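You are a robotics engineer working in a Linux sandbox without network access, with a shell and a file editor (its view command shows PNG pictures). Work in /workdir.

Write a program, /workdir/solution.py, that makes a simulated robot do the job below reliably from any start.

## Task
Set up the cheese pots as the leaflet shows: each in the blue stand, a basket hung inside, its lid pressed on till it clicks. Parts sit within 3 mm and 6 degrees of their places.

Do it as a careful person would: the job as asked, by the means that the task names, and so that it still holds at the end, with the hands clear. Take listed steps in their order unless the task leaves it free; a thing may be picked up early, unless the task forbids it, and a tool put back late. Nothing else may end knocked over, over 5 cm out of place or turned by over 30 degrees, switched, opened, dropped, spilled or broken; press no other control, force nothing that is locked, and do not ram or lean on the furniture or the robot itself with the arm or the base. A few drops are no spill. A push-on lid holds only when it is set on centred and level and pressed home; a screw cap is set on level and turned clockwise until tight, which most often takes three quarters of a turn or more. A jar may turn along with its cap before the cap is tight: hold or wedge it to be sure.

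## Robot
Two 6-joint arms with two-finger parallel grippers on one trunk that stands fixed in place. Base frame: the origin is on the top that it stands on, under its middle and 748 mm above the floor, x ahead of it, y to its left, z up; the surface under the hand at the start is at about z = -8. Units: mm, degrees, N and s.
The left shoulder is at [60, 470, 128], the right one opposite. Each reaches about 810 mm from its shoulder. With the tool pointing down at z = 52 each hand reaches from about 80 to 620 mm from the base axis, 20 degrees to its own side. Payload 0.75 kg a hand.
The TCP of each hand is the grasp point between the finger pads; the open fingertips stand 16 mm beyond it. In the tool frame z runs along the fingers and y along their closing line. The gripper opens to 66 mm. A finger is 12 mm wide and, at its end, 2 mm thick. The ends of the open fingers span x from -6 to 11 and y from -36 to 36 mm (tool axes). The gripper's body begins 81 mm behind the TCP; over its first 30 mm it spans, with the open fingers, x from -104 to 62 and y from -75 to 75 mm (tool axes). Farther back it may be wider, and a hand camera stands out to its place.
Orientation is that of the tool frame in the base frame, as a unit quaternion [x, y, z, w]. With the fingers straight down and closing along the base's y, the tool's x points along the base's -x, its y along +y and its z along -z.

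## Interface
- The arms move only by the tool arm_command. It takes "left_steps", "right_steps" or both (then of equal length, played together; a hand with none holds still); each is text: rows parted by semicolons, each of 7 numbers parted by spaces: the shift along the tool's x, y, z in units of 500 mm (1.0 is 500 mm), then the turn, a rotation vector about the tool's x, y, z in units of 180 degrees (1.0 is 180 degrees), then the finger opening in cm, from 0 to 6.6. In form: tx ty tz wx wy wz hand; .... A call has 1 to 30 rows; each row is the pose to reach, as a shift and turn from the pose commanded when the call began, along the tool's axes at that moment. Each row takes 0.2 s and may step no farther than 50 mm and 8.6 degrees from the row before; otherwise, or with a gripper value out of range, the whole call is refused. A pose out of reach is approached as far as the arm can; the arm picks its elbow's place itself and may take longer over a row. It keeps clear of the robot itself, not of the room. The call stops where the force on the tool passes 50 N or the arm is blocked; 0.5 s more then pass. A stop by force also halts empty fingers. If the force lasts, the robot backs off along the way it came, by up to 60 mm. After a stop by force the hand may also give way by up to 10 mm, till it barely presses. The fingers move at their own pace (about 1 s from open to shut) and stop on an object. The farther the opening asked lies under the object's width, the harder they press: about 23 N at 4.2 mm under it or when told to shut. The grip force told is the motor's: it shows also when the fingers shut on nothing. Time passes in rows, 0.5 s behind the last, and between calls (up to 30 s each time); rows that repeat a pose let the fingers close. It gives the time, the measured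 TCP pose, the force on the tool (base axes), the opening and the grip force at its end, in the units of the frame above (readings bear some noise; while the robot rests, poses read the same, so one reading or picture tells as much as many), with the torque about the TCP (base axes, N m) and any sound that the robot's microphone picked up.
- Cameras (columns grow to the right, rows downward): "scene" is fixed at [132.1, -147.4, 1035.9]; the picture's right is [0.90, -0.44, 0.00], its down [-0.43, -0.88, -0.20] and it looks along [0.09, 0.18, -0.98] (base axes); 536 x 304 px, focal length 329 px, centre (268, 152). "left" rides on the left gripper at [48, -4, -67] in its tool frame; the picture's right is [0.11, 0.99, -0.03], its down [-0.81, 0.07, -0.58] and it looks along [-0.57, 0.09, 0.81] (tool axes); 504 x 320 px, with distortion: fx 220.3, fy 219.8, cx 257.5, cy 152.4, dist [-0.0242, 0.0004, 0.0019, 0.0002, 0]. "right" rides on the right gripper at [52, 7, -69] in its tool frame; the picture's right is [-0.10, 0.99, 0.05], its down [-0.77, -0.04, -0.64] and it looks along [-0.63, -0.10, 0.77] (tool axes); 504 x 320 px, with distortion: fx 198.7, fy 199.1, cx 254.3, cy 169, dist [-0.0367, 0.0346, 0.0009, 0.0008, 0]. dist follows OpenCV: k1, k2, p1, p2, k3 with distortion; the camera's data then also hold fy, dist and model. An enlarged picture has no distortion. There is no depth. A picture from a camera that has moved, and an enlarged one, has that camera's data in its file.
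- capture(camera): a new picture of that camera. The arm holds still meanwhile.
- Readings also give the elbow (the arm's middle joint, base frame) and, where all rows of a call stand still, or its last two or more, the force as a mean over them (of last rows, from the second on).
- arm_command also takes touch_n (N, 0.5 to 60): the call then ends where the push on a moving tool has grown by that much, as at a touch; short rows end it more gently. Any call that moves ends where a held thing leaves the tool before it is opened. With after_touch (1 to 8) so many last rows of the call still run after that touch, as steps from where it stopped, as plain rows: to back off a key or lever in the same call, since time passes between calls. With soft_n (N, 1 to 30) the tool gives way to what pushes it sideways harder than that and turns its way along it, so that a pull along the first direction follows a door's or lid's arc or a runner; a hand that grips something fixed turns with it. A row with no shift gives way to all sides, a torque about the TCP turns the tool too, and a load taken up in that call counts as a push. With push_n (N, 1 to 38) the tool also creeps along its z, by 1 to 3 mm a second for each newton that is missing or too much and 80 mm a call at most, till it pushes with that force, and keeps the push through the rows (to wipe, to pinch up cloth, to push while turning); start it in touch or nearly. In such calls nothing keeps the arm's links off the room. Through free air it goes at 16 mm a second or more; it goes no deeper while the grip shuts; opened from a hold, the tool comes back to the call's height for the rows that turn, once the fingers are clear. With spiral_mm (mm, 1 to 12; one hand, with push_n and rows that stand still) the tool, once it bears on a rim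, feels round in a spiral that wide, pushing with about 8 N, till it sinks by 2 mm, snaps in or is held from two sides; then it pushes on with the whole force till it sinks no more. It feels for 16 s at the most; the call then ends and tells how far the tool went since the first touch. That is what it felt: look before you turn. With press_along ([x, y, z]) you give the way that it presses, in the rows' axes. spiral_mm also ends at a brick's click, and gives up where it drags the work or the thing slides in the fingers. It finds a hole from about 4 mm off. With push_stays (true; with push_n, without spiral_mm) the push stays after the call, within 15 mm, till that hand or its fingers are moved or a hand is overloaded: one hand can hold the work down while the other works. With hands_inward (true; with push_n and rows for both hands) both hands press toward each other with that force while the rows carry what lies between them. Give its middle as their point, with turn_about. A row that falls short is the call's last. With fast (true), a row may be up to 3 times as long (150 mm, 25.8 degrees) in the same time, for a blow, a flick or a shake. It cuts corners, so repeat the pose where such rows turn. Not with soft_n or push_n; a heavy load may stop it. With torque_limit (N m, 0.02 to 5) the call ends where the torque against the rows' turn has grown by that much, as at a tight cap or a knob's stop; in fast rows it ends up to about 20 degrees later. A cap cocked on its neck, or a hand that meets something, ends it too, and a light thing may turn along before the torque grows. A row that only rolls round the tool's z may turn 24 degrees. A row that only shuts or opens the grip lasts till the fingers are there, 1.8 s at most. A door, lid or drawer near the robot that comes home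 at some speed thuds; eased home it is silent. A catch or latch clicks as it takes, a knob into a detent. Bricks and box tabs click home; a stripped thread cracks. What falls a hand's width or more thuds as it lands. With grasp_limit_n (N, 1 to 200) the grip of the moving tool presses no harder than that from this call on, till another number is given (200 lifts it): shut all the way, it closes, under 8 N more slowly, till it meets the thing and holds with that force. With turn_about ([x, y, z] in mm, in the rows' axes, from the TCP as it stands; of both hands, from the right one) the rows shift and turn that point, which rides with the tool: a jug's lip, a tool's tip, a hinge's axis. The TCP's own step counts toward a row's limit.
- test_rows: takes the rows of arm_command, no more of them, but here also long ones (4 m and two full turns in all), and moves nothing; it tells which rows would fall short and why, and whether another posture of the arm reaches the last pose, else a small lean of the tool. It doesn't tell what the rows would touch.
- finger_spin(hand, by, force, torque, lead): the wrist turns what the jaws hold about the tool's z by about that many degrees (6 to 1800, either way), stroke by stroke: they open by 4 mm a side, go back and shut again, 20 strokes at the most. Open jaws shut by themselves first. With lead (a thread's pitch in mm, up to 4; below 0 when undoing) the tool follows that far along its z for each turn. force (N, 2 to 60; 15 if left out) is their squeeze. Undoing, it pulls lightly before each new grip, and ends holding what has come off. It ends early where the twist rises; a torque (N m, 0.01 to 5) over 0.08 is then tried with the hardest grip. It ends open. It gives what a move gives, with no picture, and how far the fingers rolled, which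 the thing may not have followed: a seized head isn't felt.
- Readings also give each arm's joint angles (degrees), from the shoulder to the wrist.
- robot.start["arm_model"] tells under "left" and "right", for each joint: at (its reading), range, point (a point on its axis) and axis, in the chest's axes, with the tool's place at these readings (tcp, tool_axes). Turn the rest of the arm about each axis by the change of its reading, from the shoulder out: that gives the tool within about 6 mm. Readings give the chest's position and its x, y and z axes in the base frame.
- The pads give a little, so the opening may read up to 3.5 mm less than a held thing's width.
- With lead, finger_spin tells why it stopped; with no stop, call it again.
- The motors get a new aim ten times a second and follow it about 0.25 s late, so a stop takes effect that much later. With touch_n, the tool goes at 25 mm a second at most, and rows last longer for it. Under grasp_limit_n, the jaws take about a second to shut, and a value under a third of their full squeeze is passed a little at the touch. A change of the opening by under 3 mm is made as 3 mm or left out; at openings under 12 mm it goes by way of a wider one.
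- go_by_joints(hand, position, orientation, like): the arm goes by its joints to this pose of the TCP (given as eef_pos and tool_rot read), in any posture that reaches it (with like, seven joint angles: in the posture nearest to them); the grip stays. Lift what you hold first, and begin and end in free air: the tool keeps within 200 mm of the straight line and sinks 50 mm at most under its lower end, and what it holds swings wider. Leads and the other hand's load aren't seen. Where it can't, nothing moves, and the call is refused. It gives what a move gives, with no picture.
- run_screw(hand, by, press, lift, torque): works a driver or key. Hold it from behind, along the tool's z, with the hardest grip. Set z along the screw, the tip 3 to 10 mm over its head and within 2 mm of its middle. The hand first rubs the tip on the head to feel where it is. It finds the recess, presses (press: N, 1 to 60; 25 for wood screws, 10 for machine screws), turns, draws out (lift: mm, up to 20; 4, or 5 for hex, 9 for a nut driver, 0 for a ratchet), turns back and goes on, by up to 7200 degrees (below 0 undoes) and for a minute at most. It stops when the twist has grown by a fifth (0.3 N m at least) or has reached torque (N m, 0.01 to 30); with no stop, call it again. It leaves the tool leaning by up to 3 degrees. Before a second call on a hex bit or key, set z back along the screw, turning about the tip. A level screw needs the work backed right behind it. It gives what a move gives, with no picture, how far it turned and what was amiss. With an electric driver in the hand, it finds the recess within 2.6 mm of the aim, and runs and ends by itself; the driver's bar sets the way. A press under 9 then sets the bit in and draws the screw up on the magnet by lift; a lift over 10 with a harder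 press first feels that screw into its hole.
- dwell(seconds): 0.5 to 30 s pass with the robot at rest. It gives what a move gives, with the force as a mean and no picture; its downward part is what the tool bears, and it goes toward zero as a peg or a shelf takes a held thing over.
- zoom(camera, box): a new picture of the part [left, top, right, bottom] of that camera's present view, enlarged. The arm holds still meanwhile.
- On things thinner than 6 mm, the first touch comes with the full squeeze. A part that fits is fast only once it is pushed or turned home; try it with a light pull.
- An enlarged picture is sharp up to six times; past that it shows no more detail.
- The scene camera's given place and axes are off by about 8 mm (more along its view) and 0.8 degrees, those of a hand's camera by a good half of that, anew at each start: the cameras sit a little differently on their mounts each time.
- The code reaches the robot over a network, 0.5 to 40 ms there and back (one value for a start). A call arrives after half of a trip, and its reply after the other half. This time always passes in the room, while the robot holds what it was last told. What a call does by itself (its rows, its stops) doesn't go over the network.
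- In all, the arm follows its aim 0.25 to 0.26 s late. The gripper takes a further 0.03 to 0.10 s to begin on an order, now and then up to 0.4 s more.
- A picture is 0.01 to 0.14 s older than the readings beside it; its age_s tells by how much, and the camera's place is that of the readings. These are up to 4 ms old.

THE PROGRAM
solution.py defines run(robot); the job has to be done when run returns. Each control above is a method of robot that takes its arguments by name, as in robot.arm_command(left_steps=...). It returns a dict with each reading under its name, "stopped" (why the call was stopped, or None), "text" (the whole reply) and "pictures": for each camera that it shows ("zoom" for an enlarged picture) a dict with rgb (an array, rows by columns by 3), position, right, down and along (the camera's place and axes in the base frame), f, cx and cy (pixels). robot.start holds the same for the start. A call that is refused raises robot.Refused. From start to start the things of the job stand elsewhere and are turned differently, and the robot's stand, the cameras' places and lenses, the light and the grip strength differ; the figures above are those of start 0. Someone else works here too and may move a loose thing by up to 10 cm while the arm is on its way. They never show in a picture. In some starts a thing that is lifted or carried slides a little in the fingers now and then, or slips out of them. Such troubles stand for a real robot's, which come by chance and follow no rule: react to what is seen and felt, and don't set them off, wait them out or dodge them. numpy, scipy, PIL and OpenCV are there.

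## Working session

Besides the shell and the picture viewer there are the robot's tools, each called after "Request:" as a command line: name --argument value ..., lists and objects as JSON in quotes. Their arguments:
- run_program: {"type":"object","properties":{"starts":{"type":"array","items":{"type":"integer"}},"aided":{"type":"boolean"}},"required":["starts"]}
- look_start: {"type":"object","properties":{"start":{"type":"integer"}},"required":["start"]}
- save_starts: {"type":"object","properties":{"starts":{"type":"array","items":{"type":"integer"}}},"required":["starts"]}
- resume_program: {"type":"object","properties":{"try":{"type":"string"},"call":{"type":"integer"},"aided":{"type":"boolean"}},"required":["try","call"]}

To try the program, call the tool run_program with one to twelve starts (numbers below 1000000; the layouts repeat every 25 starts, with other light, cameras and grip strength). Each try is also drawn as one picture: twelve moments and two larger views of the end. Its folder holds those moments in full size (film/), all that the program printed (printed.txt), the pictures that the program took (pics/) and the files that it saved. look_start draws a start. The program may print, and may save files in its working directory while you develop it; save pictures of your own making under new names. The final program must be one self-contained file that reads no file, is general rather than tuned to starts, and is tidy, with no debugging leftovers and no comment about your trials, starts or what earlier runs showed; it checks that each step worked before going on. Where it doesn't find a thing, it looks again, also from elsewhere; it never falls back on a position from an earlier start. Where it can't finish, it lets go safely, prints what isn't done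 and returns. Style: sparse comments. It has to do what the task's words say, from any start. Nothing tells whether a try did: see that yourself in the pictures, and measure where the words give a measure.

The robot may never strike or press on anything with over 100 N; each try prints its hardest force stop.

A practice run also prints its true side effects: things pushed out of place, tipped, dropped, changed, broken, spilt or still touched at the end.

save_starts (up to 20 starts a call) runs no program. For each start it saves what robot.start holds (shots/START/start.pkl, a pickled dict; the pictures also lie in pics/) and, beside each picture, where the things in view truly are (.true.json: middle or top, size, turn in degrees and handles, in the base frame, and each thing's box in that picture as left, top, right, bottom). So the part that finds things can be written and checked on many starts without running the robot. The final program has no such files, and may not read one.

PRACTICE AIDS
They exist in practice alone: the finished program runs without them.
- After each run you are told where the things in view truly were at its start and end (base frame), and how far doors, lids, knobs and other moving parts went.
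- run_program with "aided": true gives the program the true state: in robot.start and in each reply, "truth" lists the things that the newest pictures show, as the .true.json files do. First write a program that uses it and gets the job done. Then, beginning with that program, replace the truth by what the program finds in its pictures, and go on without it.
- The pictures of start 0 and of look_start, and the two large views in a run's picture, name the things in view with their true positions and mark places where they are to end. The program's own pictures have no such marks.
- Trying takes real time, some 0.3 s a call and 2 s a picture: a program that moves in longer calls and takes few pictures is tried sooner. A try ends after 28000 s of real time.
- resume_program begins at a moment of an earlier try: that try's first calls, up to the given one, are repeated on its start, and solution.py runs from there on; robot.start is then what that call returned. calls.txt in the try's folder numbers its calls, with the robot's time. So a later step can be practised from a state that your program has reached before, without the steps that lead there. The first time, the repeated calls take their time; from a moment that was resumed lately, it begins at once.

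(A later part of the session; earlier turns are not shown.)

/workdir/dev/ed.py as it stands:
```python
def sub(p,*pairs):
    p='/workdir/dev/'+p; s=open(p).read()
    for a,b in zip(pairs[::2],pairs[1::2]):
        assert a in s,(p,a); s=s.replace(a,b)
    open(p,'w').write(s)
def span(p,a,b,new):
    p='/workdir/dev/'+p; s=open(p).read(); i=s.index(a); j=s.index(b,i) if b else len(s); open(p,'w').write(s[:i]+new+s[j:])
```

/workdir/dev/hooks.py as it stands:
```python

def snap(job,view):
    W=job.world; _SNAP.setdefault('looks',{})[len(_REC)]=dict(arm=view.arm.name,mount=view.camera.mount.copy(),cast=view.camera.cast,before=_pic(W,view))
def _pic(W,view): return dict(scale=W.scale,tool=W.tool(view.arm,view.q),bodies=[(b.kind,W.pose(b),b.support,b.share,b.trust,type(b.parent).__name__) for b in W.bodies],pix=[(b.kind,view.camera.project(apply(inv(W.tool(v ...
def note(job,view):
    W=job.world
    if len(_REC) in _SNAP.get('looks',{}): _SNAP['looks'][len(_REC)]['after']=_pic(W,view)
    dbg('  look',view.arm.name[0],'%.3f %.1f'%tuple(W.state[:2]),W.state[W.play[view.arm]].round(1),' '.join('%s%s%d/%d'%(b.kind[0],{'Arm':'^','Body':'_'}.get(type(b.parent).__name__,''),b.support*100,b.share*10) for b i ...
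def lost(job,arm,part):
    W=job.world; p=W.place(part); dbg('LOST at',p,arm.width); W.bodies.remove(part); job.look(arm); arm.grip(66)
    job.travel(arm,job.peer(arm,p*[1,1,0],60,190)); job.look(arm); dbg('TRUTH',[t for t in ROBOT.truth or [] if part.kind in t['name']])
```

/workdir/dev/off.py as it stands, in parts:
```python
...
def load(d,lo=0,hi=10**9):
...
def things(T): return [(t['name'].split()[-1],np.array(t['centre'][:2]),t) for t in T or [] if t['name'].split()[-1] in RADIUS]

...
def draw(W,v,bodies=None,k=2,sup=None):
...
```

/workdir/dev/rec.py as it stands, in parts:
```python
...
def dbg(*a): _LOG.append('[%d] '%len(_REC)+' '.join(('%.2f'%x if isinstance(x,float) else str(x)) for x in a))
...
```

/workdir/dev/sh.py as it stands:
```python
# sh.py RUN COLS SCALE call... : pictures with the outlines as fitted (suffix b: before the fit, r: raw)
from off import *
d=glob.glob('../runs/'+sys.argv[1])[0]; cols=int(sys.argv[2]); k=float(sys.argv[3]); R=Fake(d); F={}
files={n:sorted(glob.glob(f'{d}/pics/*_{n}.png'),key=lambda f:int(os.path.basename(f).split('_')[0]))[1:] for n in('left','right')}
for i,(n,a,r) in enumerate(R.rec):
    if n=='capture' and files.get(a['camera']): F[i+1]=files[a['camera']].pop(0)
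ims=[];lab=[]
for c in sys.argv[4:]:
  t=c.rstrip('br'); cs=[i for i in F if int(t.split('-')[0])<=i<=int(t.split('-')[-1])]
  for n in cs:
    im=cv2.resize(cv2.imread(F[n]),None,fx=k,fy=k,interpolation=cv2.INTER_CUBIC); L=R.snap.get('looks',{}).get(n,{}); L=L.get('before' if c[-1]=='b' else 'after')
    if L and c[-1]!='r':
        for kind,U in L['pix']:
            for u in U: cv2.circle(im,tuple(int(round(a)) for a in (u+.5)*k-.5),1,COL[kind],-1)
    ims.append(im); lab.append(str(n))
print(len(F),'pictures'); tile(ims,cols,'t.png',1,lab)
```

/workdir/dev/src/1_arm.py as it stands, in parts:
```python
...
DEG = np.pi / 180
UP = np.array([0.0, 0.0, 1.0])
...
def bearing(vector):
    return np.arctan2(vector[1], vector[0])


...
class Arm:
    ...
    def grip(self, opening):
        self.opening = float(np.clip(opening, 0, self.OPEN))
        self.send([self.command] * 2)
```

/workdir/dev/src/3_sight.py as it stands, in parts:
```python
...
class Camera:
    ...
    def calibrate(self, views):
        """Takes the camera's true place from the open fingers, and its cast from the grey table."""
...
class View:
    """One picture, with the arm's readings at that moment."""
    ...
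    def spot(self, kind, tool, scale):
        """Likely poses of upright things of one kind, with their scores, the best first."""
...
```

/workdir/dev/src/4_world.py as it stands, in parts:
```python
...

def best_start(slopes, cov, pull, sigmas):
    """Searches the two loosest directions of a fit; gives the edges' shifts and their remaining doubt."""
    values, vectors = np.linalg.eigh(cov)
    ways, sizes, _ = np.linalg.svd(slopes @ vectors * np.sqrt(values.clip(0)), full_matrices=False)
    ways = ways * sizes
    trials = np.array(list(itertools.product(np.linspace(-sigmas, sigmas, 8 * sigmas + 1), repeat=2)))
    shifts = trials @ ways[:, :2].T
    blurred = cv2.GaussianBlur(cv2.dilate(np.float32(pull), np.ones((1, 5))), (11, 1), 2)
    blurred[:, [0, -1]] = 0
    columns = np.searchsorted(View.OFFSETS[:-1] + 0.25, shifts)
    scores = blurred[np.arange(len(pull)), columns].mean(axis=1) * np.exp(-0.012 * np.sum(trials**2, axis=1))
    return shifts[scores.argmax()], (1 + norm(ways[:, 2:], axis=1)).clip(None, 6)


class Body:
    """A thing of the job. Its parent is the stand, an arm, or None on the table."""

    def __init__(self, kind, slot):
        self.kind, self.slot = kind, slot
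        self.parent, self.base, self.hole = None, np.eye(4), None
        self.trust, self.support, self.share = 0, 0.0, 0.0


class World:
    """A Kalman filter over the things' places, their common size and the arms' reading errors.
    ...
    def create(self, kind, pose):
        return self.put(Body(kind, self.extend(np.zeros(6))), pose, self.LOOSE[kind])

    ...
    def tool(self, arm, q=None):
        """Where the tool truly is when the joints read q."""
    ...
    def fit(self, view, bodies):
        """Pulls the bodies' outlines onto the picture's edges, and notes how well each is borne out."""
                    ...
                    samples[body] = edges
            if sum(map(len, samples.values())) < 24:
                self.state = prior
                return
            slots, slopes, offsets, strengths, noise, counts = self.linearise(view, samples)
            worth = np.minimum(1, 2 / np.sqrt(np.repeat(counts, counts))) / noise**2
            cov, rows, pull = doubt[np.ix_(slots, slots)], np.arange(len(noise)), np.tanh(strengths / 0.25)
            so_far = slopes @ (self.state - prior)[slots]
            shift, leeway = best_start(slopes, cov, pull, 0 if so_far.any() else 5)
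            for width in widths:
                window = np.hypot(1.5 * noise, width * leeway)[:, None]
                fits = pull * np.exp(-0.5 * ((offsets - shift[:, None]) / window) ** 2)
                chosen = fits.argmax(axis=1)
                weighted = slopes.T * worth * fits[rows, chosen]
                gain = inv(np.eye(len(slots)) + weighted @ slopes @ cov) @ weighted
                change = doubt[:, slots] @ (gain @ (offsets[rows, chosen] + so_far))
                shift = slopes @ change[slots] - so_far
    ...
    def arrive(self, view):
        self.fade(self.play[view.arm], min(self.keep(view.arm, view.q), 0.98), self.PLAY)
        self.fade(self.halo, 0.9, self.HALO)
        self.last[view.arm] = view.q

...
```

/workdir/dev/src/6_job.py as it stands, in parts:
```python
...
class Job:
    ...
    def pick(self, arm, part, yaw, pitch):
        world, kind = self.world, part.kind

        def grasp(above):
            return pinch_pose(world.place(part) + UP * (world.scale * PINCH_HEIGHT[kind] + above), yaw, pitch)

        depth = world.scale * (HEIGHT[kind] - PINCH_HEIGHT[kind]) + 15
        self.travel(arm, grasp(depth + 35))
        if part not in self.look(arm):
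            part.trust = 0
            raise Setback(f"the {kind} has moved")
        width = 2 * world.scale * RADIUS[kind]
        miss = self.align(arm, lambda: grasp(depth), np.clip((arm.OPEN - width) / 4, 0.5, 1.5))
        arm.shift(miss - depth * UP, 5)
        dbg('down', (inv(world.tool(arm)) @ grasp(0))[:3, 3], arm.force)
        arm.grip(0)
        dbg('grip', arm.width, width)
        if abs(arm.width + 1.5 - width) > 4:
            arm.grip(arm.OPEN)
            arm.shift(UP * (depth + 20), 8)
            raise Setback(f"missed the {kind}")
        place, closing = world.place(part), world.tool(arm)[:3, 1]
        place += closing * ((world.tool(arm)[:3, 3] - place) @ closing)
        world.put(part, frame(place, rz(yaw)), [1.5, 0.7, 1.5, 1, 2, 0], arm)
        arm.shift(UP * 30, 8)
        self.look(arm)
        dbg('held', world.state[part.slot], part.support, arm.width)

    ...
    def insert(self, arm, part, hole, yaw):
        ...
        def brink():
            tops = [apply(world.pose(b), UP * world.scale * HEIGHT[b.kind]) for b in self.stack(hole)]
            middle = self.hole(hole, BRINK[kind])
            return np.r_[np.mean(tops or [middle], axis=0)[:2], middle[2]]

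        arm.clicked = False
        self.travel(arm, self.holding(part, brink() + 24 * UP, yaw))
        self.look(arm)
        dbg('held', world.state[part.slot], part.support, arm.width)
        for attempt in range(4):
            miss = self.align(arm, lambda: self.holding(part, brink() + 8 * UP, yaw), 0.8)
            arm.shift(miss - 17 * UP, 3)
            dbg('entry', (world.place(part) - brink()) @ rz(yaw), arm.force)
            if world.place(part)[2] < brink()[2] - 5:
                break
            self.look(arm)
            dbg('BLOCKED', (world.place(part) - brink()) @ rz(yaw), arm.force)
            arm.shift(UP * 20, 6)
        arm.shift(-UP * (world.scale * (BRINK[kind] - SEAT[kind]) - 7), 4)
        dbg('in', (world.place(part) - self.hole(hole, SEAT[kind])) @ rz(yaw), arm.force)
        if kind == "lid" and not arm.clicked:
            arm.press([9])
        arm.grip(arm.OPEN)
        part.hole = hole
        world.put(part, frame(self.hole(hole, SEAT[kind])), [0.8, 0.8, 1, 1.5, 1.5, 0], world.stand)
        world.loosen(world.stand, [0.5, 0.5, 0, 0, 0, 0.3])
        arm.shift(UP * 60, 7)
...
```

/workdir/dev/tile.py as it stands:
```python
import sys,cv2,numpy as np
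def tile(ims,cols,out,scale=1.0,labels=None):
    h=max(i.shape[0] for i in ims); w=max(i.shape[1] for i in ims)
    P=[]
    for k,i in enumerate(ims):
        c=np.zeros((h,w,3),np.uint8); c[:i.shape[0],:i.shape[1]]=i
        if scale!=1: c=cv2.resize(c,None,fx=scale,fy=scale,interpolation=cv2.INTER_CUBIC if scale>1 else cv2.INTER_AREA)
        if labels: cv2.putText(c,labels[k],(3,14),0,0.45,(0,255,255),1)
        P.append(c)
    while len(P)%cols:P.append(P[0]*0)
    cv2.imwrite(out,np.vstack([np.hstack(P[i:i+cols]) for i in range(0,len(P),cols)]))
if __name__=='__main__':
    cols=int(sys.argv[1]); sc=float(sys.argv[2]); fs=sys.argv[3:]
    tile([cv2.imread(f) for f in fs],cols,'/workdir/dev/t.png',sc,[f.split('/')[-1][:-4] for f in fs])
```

```bash
cd /workdir; for s in 1 2 3 4 5; do echo == $s; grep -E "REPLY|BLOCKED|SETBACK|LOST|TRUTH|MISSING|pressed|None" runs/013_start$s/dbg.txt | cut -c1-330; done; grep -v look runs/013_start3/dbg.txt | tail -32; grep -E "MOVE|press " runs/013_start4/dbg.txt
```

```text
== 1
[218] REPLY {'heard': 'snap'}
[222] pressed True [ 0.27 -0.17  2.03 -0.24  0.11  0.  ] 1.00
[249] REPLY {'heard': 'snap'}
[253] pressed True [-0.54 -0.49  0.73 -2.09  0.46  0.  ] 0.95
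[282] REPLY {'heard': 'snap'}
[286] pressed True [-0.12  0.02  1.29  0.6  -0.2   0.  ] 0.97
[301] REPLY {'heard': 'snap'}
== 2
[115] BLOCKED [ 1.02 -0.3  -4.49] [ 1.  -1.6 -0.2]
[122] BLOCKED [ 1.   -0.28 -4.95] [-0.1  0.   1.2]
[127] BLOCKED [ 1.24 -0.78 -3.23] [ 1.1 -0.9  2.1]
[238] REPLY {'heard': 'snap'}
[242] pressed True [0.26 0.13 1.47 0.36 0.13 0.  ] 1.00
[270] REPLY {'heard': 'snap'}
[274] pressed True [-0.28 -0.1   0.84  0.46 -0.13  0.  ] 1.00
[302] REPLY {'heard': 'snap'}
[306] pressed True [-0.35  0.5   0.68 -0.75 -0.51  0.  ] 0.98
[324] BLOCKED [ 0.82 -0.66 -4.3 ] [-1.  -0.6  1.6]
[331] BLOCKED [ 1.    0.21 -4.1 ] [ 0.3 -0.4  1.7]
[348] REPLY {'heard': 'snap'}
[352] pressed True [-0.7  -0.02  0.1  -0.06 -0.19  0.  ] 0.95
== 3
[74] BLOCKED [ 0.45  0.6  -3.68] [-0.3  0.6  0.3]
[216] REPLY {'heard': 'snap'}
[220] pressed True [-0.46 -0.94  1.29  0.92  0.11  0.  ] 0.98
[246] REPLY {'heard': 'snap'}
[250] pressed True [-0.47 -0.31  0.85  1.61  0.29  0.  ] 1.00
[279] REPLY {'heard': 'snap'}
[283] pressed True [-0.57  0.1   1.05 -0.38 -0.15  0.  ] 1.00
[312] pressed False [0. 0. 0. 0. 0. 0.] 0.22
== 4
[220] REPLY {'heard': 'snap'}
[224] pressed True [-0.49 -0.29  0.87  0.2   0.55  0.  ] 1.00
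[240] REPLY {'heard': 'snap'}
[261] REPLY {'heard': 'snap'}
[280] REPLY {'heard': 'snap'}
== 5
[52] REPLY {'stopped': 'stopped in row 7 (right hand): the held thing left the tool; the commanded pose is now the measured one', 'stopped in row 7 (right hand)': 'the held thing left the tool; the commanded pose is now the measured one'}
[52] SETBACK stopped in row 7 (right hand): the held thing left the tool; the commanded pose is now the measured one
[52] LOST at [197.8   18.88  52.11] 0.00
[56] TRUTH [{'name': 'brown cheese pot', 'centre': [116.0, 111.0, 26.0], 'size': [61.0, 61.0, 66.0], 'yaw': 70.0, 'tilt': 90, 'foot_top_z': [-5.0, 58.0]}, {'name': 'brown cheese pot', 'centre': [325.0, -489.0, 28.0], 'size': [61.0, 61.0, 66.0], 'yaw': -74.0, 'tilt': 0, 'foot_top_z': [-5.0, 61.0]}, {'name': 'brown cheese pot', 'c
[250] pressed True [-0.47 -0.31  0.85  1.61  0.29  0.  ] 1.00
[250] MOVE lid 0.00 [426.4  176.09   0.  ] 1 left 0.00 0.00
[255] align 0 [ 0.96 -0.44 -0.95] read [ 0.44 -0.91 -0.98]
[256] down [ 0.24 -0.67 -0.45] [0.9 0.  2.1]
[257] grip 60.80 61.36
[259] held [-0.02 -0.08 -1.05  0.25  0.05  0.  ] 0.98 60.80
[261] held [ 0.2  -0.07 -1.29  0.08  0.    0.  ] 0.93 60.80
[263] align 0 [-1.35 -0.96 -0.3 ] read [-1.49  0.68 -0.19]
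[265] align 1 [0.49 0.26 1.99] read [ 0.45 -0.25  1.99]
[266] entry [ 0.15 -0.21 -6.8 ] [ 1.5 -1.4  0.9]
[267] in [ 1.   -0.91  2.06] [ 1.2 -2.7  7.5]
[268] press 9 [ 1.02 -0.58  4.02] [ 1.79  0.46 15.9 ]
[272] placed lid [-0.29 -0.75  1.38 -0.11 -0.14  0.  ] 0.93
[276] align 0 [ 0.04 -1.01 -1.5 ] read [-0.91 -0.58 -1.42]
[278] press 12 [ 0.17 -0.78  1.82] [ 4.11  1.31 19.2 ]
[279] REPLY {'heard': 'snap'}
[279] press 20 [-0.05 -0.32  0.72] [ 3.13  2.01 26.8 ]
[283] pressed True [-0.57  0.1   1.05 -0.38 -0.15  0.  ] 1.00
[283] MOVE lid 0.00 [313.48 285.73   0.  ] 2 left 0.00 0.00
[287] align 0 [-0.15  0.41  0.44] read [0.06 0.49 0.44]
[288] down [-0.03 -0.03  0.89] [ 0.7 -0.4  1.7]
[289] grip 60.10 61.36
[291] held [ 0.21  0.06 -0.47  0.13 -0.34  0.  ] 1.00 60.10
[293] held [ 0.33  0.09 -0.2   0.32 -0.02  0.  ] 0.83 60.10
[295] align 0 [-0.62 -0.15 -3.42] read [-0.27  0.49 -3.45]
[296] entry [-0.12  0.25 -8.32] [ 0.9 -0.7  2. ]
[297] in [0.15 0.54 1.71] [ 0.4 -1.5  7.9]
[298] press 9 [ 0.26 -0.26  3.44] [ 2.97  0.14 17.9 ]
[302] placed lid [0. 0. 0. 0. 0. 0.] 0.15
[306] align 0 [ 0.83 -0.26  0.05] read [-0.05 -0.85  0.07]
[308] press 12 [ -1.92  -0.17 -12.49] [2.86 0.79 6.6 ]
[312] pressed False [0. 0. 0. 0. 0. 0.] 0.22
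[41] MOVE pot 0.00 [271.36  31.76   0.  ] 0 right 0.00 0.00
[62] MOVE pot 0.00 [ 451.63 -196.74    0.  ] 1 right 0.00 0.00
[79] MOVE pot 0.00 [157.14  62.19   0.  ] 2 right 0.00 0.00
[98] MOVE pot 0.00 [ 195.28 -439.04    0.  ] 3 right 0.00 0.00
[115] MOVE basket 0.00 [ 280.05 -383.67    0.  ] 0 right 0.00 0.00
[132] MOVE basket 0.00 [ 424.55 -422.5     0.  ] 3 right 0.00 0.00
[151] MOVE basket 4.82 [207.19 167.71   0.  ] 1 left 21.00 0.00
[173] MOVE basket 0.57 [405.17 243.7    0.  ] 2 left 8.00 0.00
[192] MOVE lid 0.57 [298.92 129.83   0.  ] 2 left 8.00 0.00
[209] press 9 [-0.35  0.53  2.13] [ 4.77 -0.37 13.1 ]
[219] press 12 [-1.24  0.81  0.85] [ 3.26  0.56 14.9 ]
[220] press 20 [-1.75  0.92  0.13] [ 5.7   0.01 25.  ]
[224] MOVE lid 0.41 [ 433.22 -328.53    0.  ] 0 right 0.00 0.00
[240] press 9 [ 0.91 -1.23  2.91] [ 0.81  0.28 18.3 ]
[244] MOVE lid 0.00 [439.84 -90.25   0.  ] 1 right 0.00 0.00
[261] press 9 [ 0.77 -0.04  2.26] [ 0.38  1.58 19.4 ]
[265] MOVE lid 0.00 [ 122.12 -292.39    0.  ] 3 right 0.00 0.00
[280] press 9 [0.86 0.25 2.27] [ 0.14  1.3  17.8 ]
```

```bash
cd /workdir/dev && python3 sh.py 013_start3 3 1 302r 306r 312r; cp t.png m0.png; python3 sh.py 013_start5 3 1 51r 53r 56r; cp t.png m1.png; python3 sh.py 013_start6 3 1 12r 32-36r; cp t.png m2.png; python3 tile.py 1 1 m0.png m1.png m2.png; python3 - <<'E'
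import pickle
s,rec,snap=pickle.load(open('../runs/013_start3/rec.pkl','rb'))
for i in range(295,313):
    n,k,r=rec[i]
    if n=='arm_command': print(i+1,k['left_steps'].split()[-1],k['left_steps'].count(';')+1,r['clock'],r['left_grip_width'],r['left_grip_force'],r['left_eef_pos'])
E
```

```text
106 pictures
26 pictures
18 pictures
296 0.000000 9 519.5 60.1 30.7 [210.2, 11.8, 94.4]
297 0.000000 5 521.1 60.1 30.4 [210.0, 11.4, 85.9]
298 0.000000 4 522.4 60.1 30.9 [209.9, 11.4, 85.7]
299 0.000000 5 524.0 60.1 30.9 [209.6, 12.2, 85.9]
300 6.600000 2 525.1 65.9 0.1 [208.2, 10.5, 85.4]
301 6.600000 11 527.8 65.9 0.0 [207.8, 12.5, 136.6]
303 0.000000 2 529.5 60.5 31.8 [208.0, 12.9, 139.8]
304 0.000000 5 531.0 60.5 31.9 [207.7, 10.7, 130.0]
305 0.000000 12 533.9 60.5 31.0 [210.0, 12.2, 109.8]
307 0.000000 6 536.1 60.5 31.2 [209.9, 11.2, 98.8]
308 0.000000 4 537.4 60.5 32.1 [209.3, 13.1, 85.3]
309 0.000000 5 538.9 60.5 31.6 [209.6, 13.9, 86.3]
310 0.000000 8 541.1 60.5 31.3 [209.7, 11.5, 132.7]
311 6.600000 2 542.2 65.9 0.1 [209.6, 11.3, 134.0]
313 6.600000 25 548.2 65.9 0.0 [278.6, 473.7, 214.1]
```

View /workdir/dev/t.png

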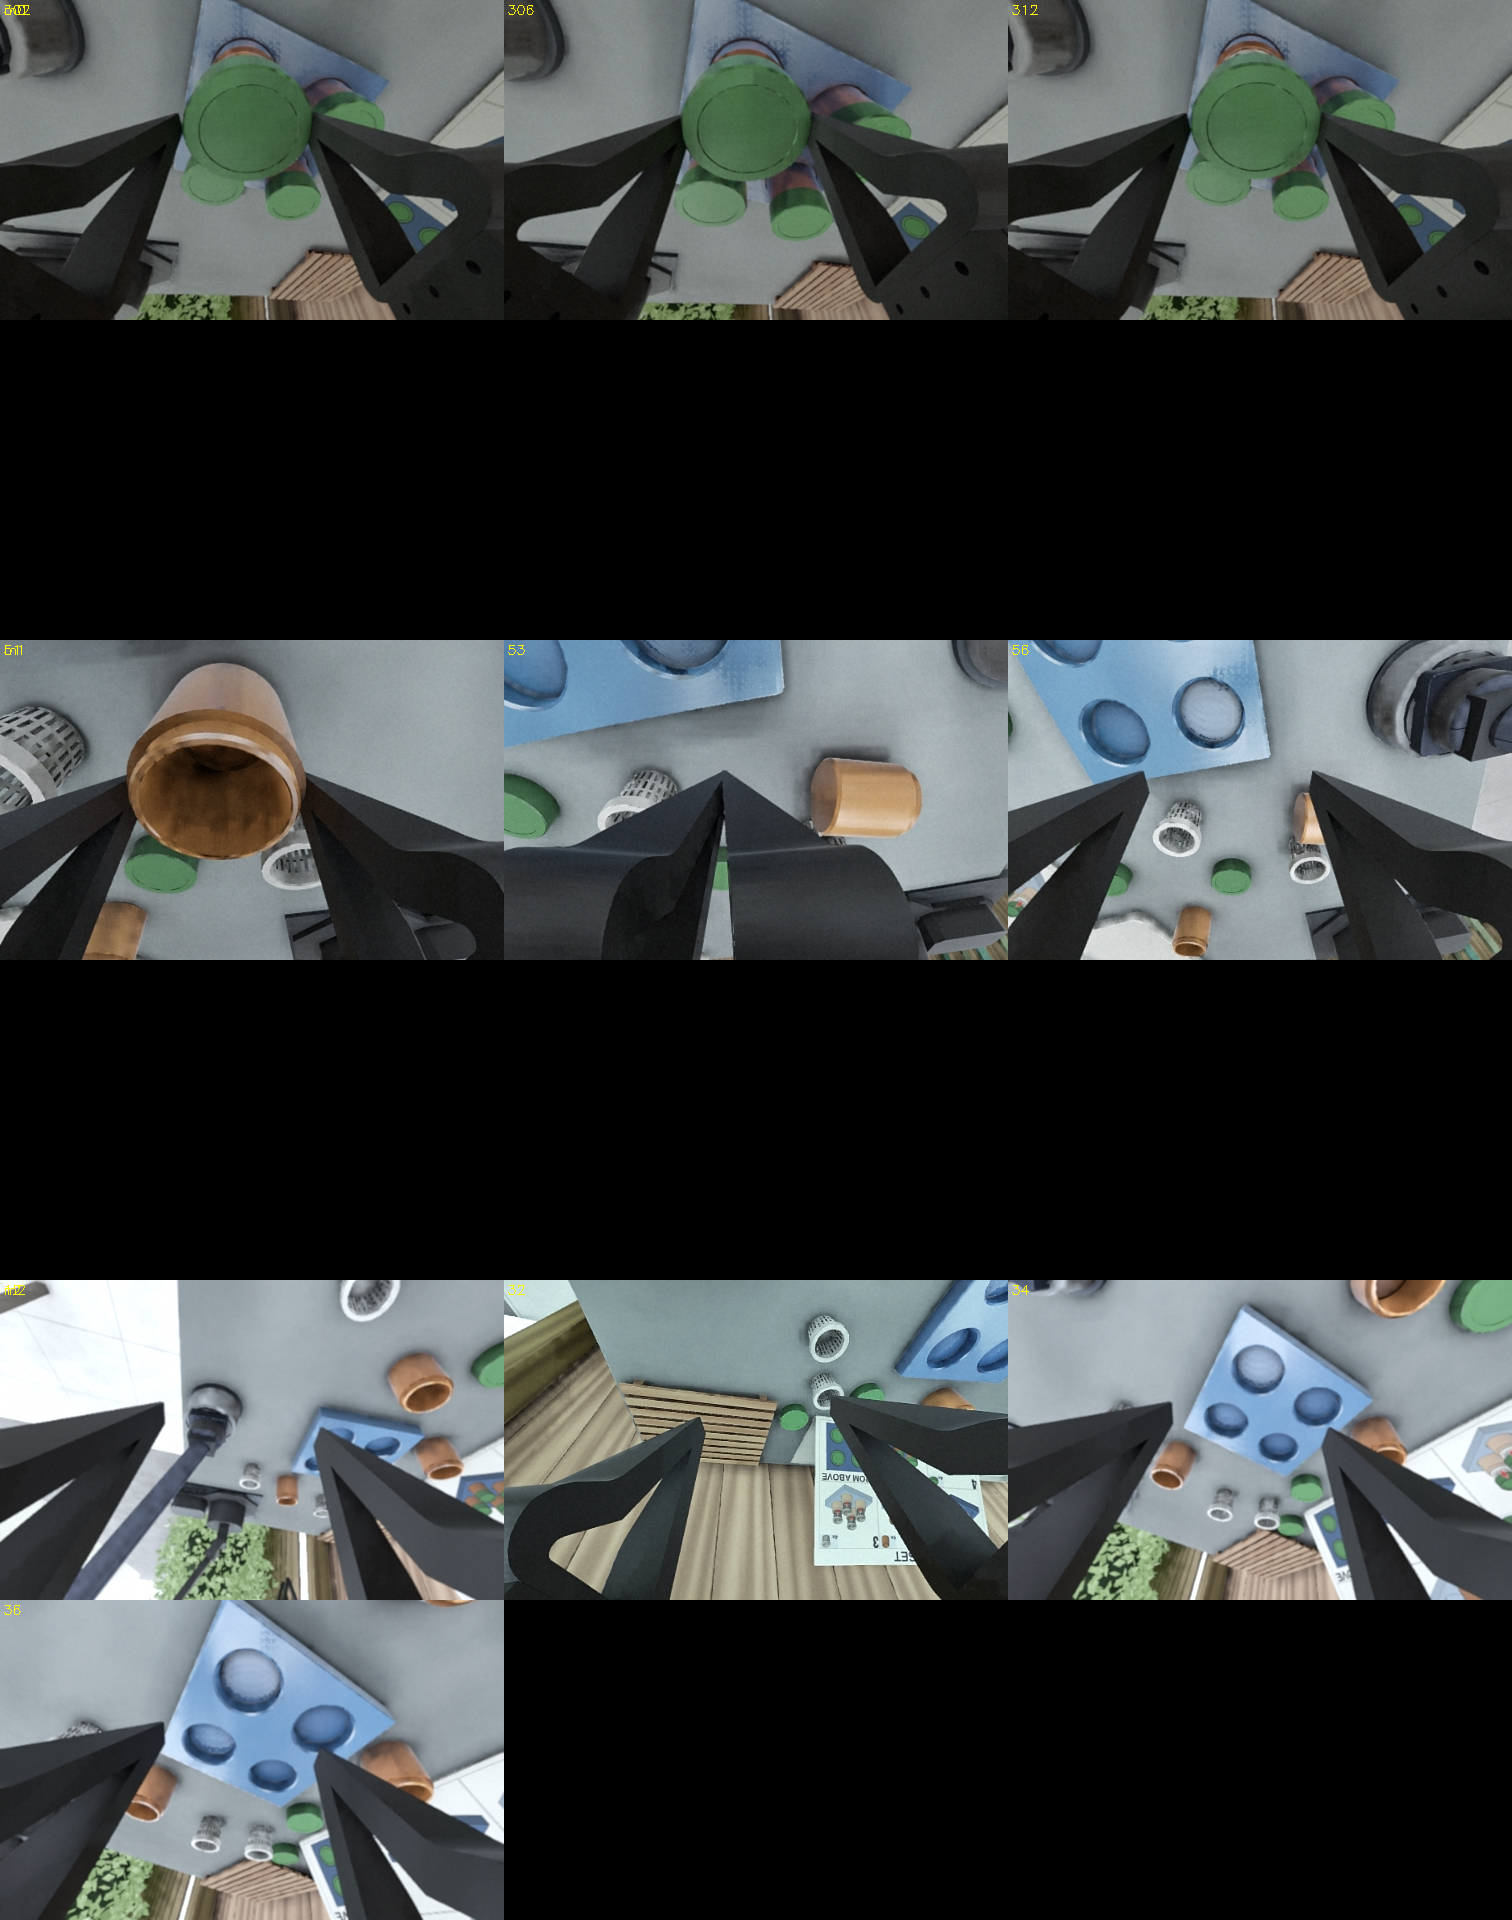

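```bash
cd /workdir/dev
cat > t7.py <<'E'
from off import *
R,arms,views=load('../runs/013_start6'); a=arms[0]; V=[v for v in views if v.arm is a]; a.camera.calibrate(V[1:8]); W=World(arms); ims=[]
for v in V[-2:]:
    for sc,pose in v.spot('stand',W.tool(a,v.q),1):
        W=World(arms); W.arrive(v); b=W.create('stand',pose); ims.append(draw(W,v,[b],1)); W.fit(v,[b]); ims.append(draw(W,v,[b],1)); print(sc,pose[:2,3],bearing(pose[:3,0])/DEG,b.support,W.state[:6],W.state[W.flex[a]])
tile(ims,4,'t.png',.9)
E
OMP_NUM_THREADS=1 python3 t7.py
```

```text
0.5349849 [297. -54.] 0.0 0.47480106100795755 [ 1.   -1.23 -0.16  0.    0.    0.  ] [ 0.24 -0.68  0.86 -0.32 -0.81 -0.27 -0.08  0.04 -0.01  0.87  0.02  0.38  0.05 -0.4  -0.04]
0.47803134 [294. -51.] 0.0 0.49712643678160917 [  1.   -10.12  -0.4    0.     0.     0.  ] [ 1.49 -1.07  2.   -3.04 -3.41 -0.8  -0.12  0.1  -0.03  2.2   0.48  0.94  0.64 -1.23 -0.13]
```

View /workdir/dev/t.png

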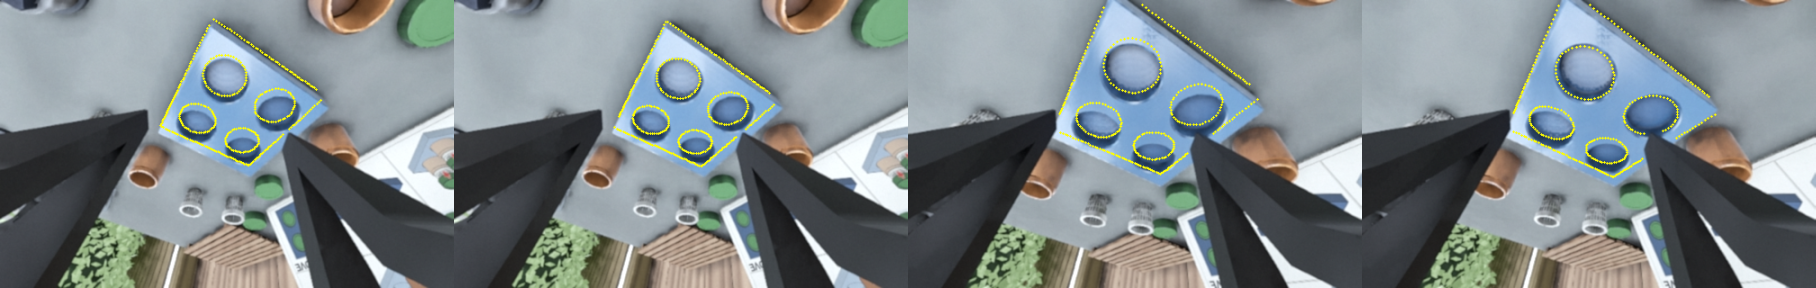

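```bash
cd /workdir/dev && python3 - <<'E'
from ed import *
span('src/4_world.py','def best_start(','class Body:','''def best_start(slopes, cov, pull, search):
    """Searches the loosest directions of a fit; gives the edges' shifts and their remaining doubt."""
    values, vectors = np.linalg.eigh(cov)
    ways, sizes, _ = np.linalg.svd(slopes @ vectors * np.sqrt(values.clip(0)), full_matrices=False)
    ways, sizes = ways * sizes, sizes[:6] / np.sqrt(len(pull))
    blurred = cv2.GaussianBlur(cv2.dilate(np.float32(pull), np.ones((1, 5))), (11, 1), 2)
    blurred[:, [0, -1]] = 0
    chance, best = np.random.default_rng(0), np.zeros((1, 6))
    for step in (20, 5, 3, 2, 1) if search else ():
        scatter = chance.normal(size=(1500, 6)) * np.minimum(step / sizes, 2)
        trials = np.vstack([best, best[chance.integers(len(best), size=1500)] + scatter])
        columns = (2 * (trials @ ways[:, :6].T - View.OFFSETS[0]) + 0.5).astype(int).clip(0, len(View.OFFSETS) - 1)
        scores = blurred[np.arange(len(pull)), columns].mean(axis=1) * np.exp(-0.008 * np.sum(trials**2, axis=1))
        best = trials[np.argsort(-scores)[:30]]
    return ways[:, :6] @ best[0], (1.5 + norm(ways[:, 6:], axis=1)).clip(None, 6)


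''')
sub('src/4_world.py','0 if so_far.any() else 5','not so_far.any()')
sub('src/6_job.py','miss - 17 * UP','miss - 20 * UP','brink()[2] - 5:','brink()[2] - 5 or arm.force[2] < 3.5:','SEAT[kind]) - 7), 4)','SEAT[kind]) - 9), 4)',
"""        arm.grip(0)
        dbg('grip', arm.width, width)""","""        arm.grip(width - 4)
        dbg('grip', arm.width, width, arm.reply[arm.name + '_grip_force'])""","""        arm.grip(arm.OPEN)
        part.hole""","""        arm.grip(arm.OPEN)
        part.hole""")
E
export OMP_NUM_THREADS=1; python3 t7.py; python3 t4.py | cut -c1-200 | head -10; ./mk.sh hooks.py rec.py
```

```text
0.5349849 [297. -54.] 0.0 0.47244094488188976 [1.   4.01 0.03 0.   0.   0.  ] [ 0.4  -0.13 -0.02 -0.67 -0.01 -0.2  -0.01 -0.   -0.    0.04  0.09 -0.01  0.13 -0.01 -0.03]
0.47807854 [294. -54.] 0.0 0.476056338028169 [1.   2.4  0.21 0.   0.   0.  ] [-0.52 -0.2   0.28  1.1  -0.35  0.2  -0.02  0.01 -0.    0.3  -0.15  0.11 -0.22 -0.15  0.03]
_start1 left 0.96 0.99; _start1 right 0.96 0.93; n 13 13 false [] trust 3323333311111 err 4.9 9.5 zoom 1.010 scale 0.985/1.005 13s
start12 left 0.99 1.00; start12 right 0.99 1.00; n 12 12 false [('pot', 3, [143.0, 24.0])] trust 333223333333 err 0.8 1.7 zoom 1.001 scale 0.926/0.935 13s
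start14 left None; start14 right 0.93 0.99; n 13 13 false [] trust 3333333333333 err 0.7 1.2 zoom 1.001 scale 0.918/0.924 12s
start16 left 0.99 0.76; start16 right 0.99 0.93; n 13 13 false [] trust 3333333332233 err 0.6 0.9 zoom 1.001 scale 1.007/1.016 12s
start18 left 0.95 0.95; start18 right 0.90 0.70; n 12 13 false [] trust 333333333232 err 1.3 2.4 zoom 1.003 scale 0.947/0.957 13s
_start2 left 0.99 0.84; _start2 right 0.96 0.70; n 13 13 false [] trust 3333333333333 err 1.0 1.4 zoom 1.003 scale 1.022/1.033 12s
start20 left 0.99 0.51; start20 right 0.96 0.84; n 12 13 false [] trust 333333333221 err 0.8 1.3 zoom 0.998 scale 0.981/0.984 13s
start22 left 0.97 1.00; start22 right 0.92 0.94; n 12 13 false [] trust 333333333331 err 1.6 2.3 zoom 1.006 scale 1.019/1.033 12s
_start3 left 0.96 0.82; _start3 right 0.95 1.00; n 13 13 false [] trust 3333333332333 err 1.4 1.8 zoom 1.005 scale 1.026/1.043 13s
_start8 left 0.90 0.85; _start8 right 0.95 0.88; n 13 13 false [] trust 3333333332221 err 0.5 0.9 zoom 1.000 scale 1.004/1.016 13s
```

```bash
cd /workdir/dev && cat > t7.py <<'E'
from off import *
R,arms,views=load('../runs/013_start6'); a=arms[0]; V=[v for v in views if v.arm is a]; m0=a.camera.mount.copy(); a.camera.calibrate(V[1:8]); ims=[]; print((a.camera.mount-m0)[:3,3],[t for k,p,t in things(V[-1].truth) if k=='stand'])
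v=V[-1]
for s in (1,1.06,1.12):
    W=World(arms); W.state[0]=s
    for sc,pose in v.spot('stand',W.tool(a,v.q),s):
        W.arrive(v); b=W.create('stand',pose); W.fit(v,[b]); ims.append(draw(W,v,[b],2)[:440,280:840]); print(sc,pose[:2,3],bearing(pose[:3,0])/DEG,b.support,W.state[:6],W.state[W.flex[a]])
tile(ims,3,'t.png',.9)
E
OMP_NUM_THREADS=1 python3 t7.py
```

```text
[-3.   0.1  6.8] [{'name': 'blue stoneware stand', 'centre': [298.0, -46.0, 8.0], 'size': [199.0, 199.0, 30.0], 'yaw': -89.0, 'tilt': 0, 'foot_top_z': [-7.0, 23.0]}]
0.4781934 [294. -54.] 0.0 0.476056338028169 [1.   2.4  0.21 0.   0.   0.  ] [-0.52 -0.2   0.28  1.1  -0.35  0.2  -0.02  0.01 -0.    0.3  -0.15  0.11 -0.22 -0.15  0.03]
0.6641953 [300. -66.] 85.0 0.8 [1.09 7.03 0.04 0.   0.   0.  ] [ 0.54  0.76 -0.73 -1.47  0.6   0.45  0.09 -0.04  0.01 -0.78  0.32 -0.17  0.38  0.34  0.07]
0.8435634 [306. -63.] 0.0 0.9040697674418605 [ 1.1  10.65  0.04  0.    0.    0.  ] [ 1.2   0.34 -0.81 -1.71  1.68 -0.38  0.04 -0.04  0.02 -0.94  0.26 -0.55  0.35  0.56 -0.06]
```

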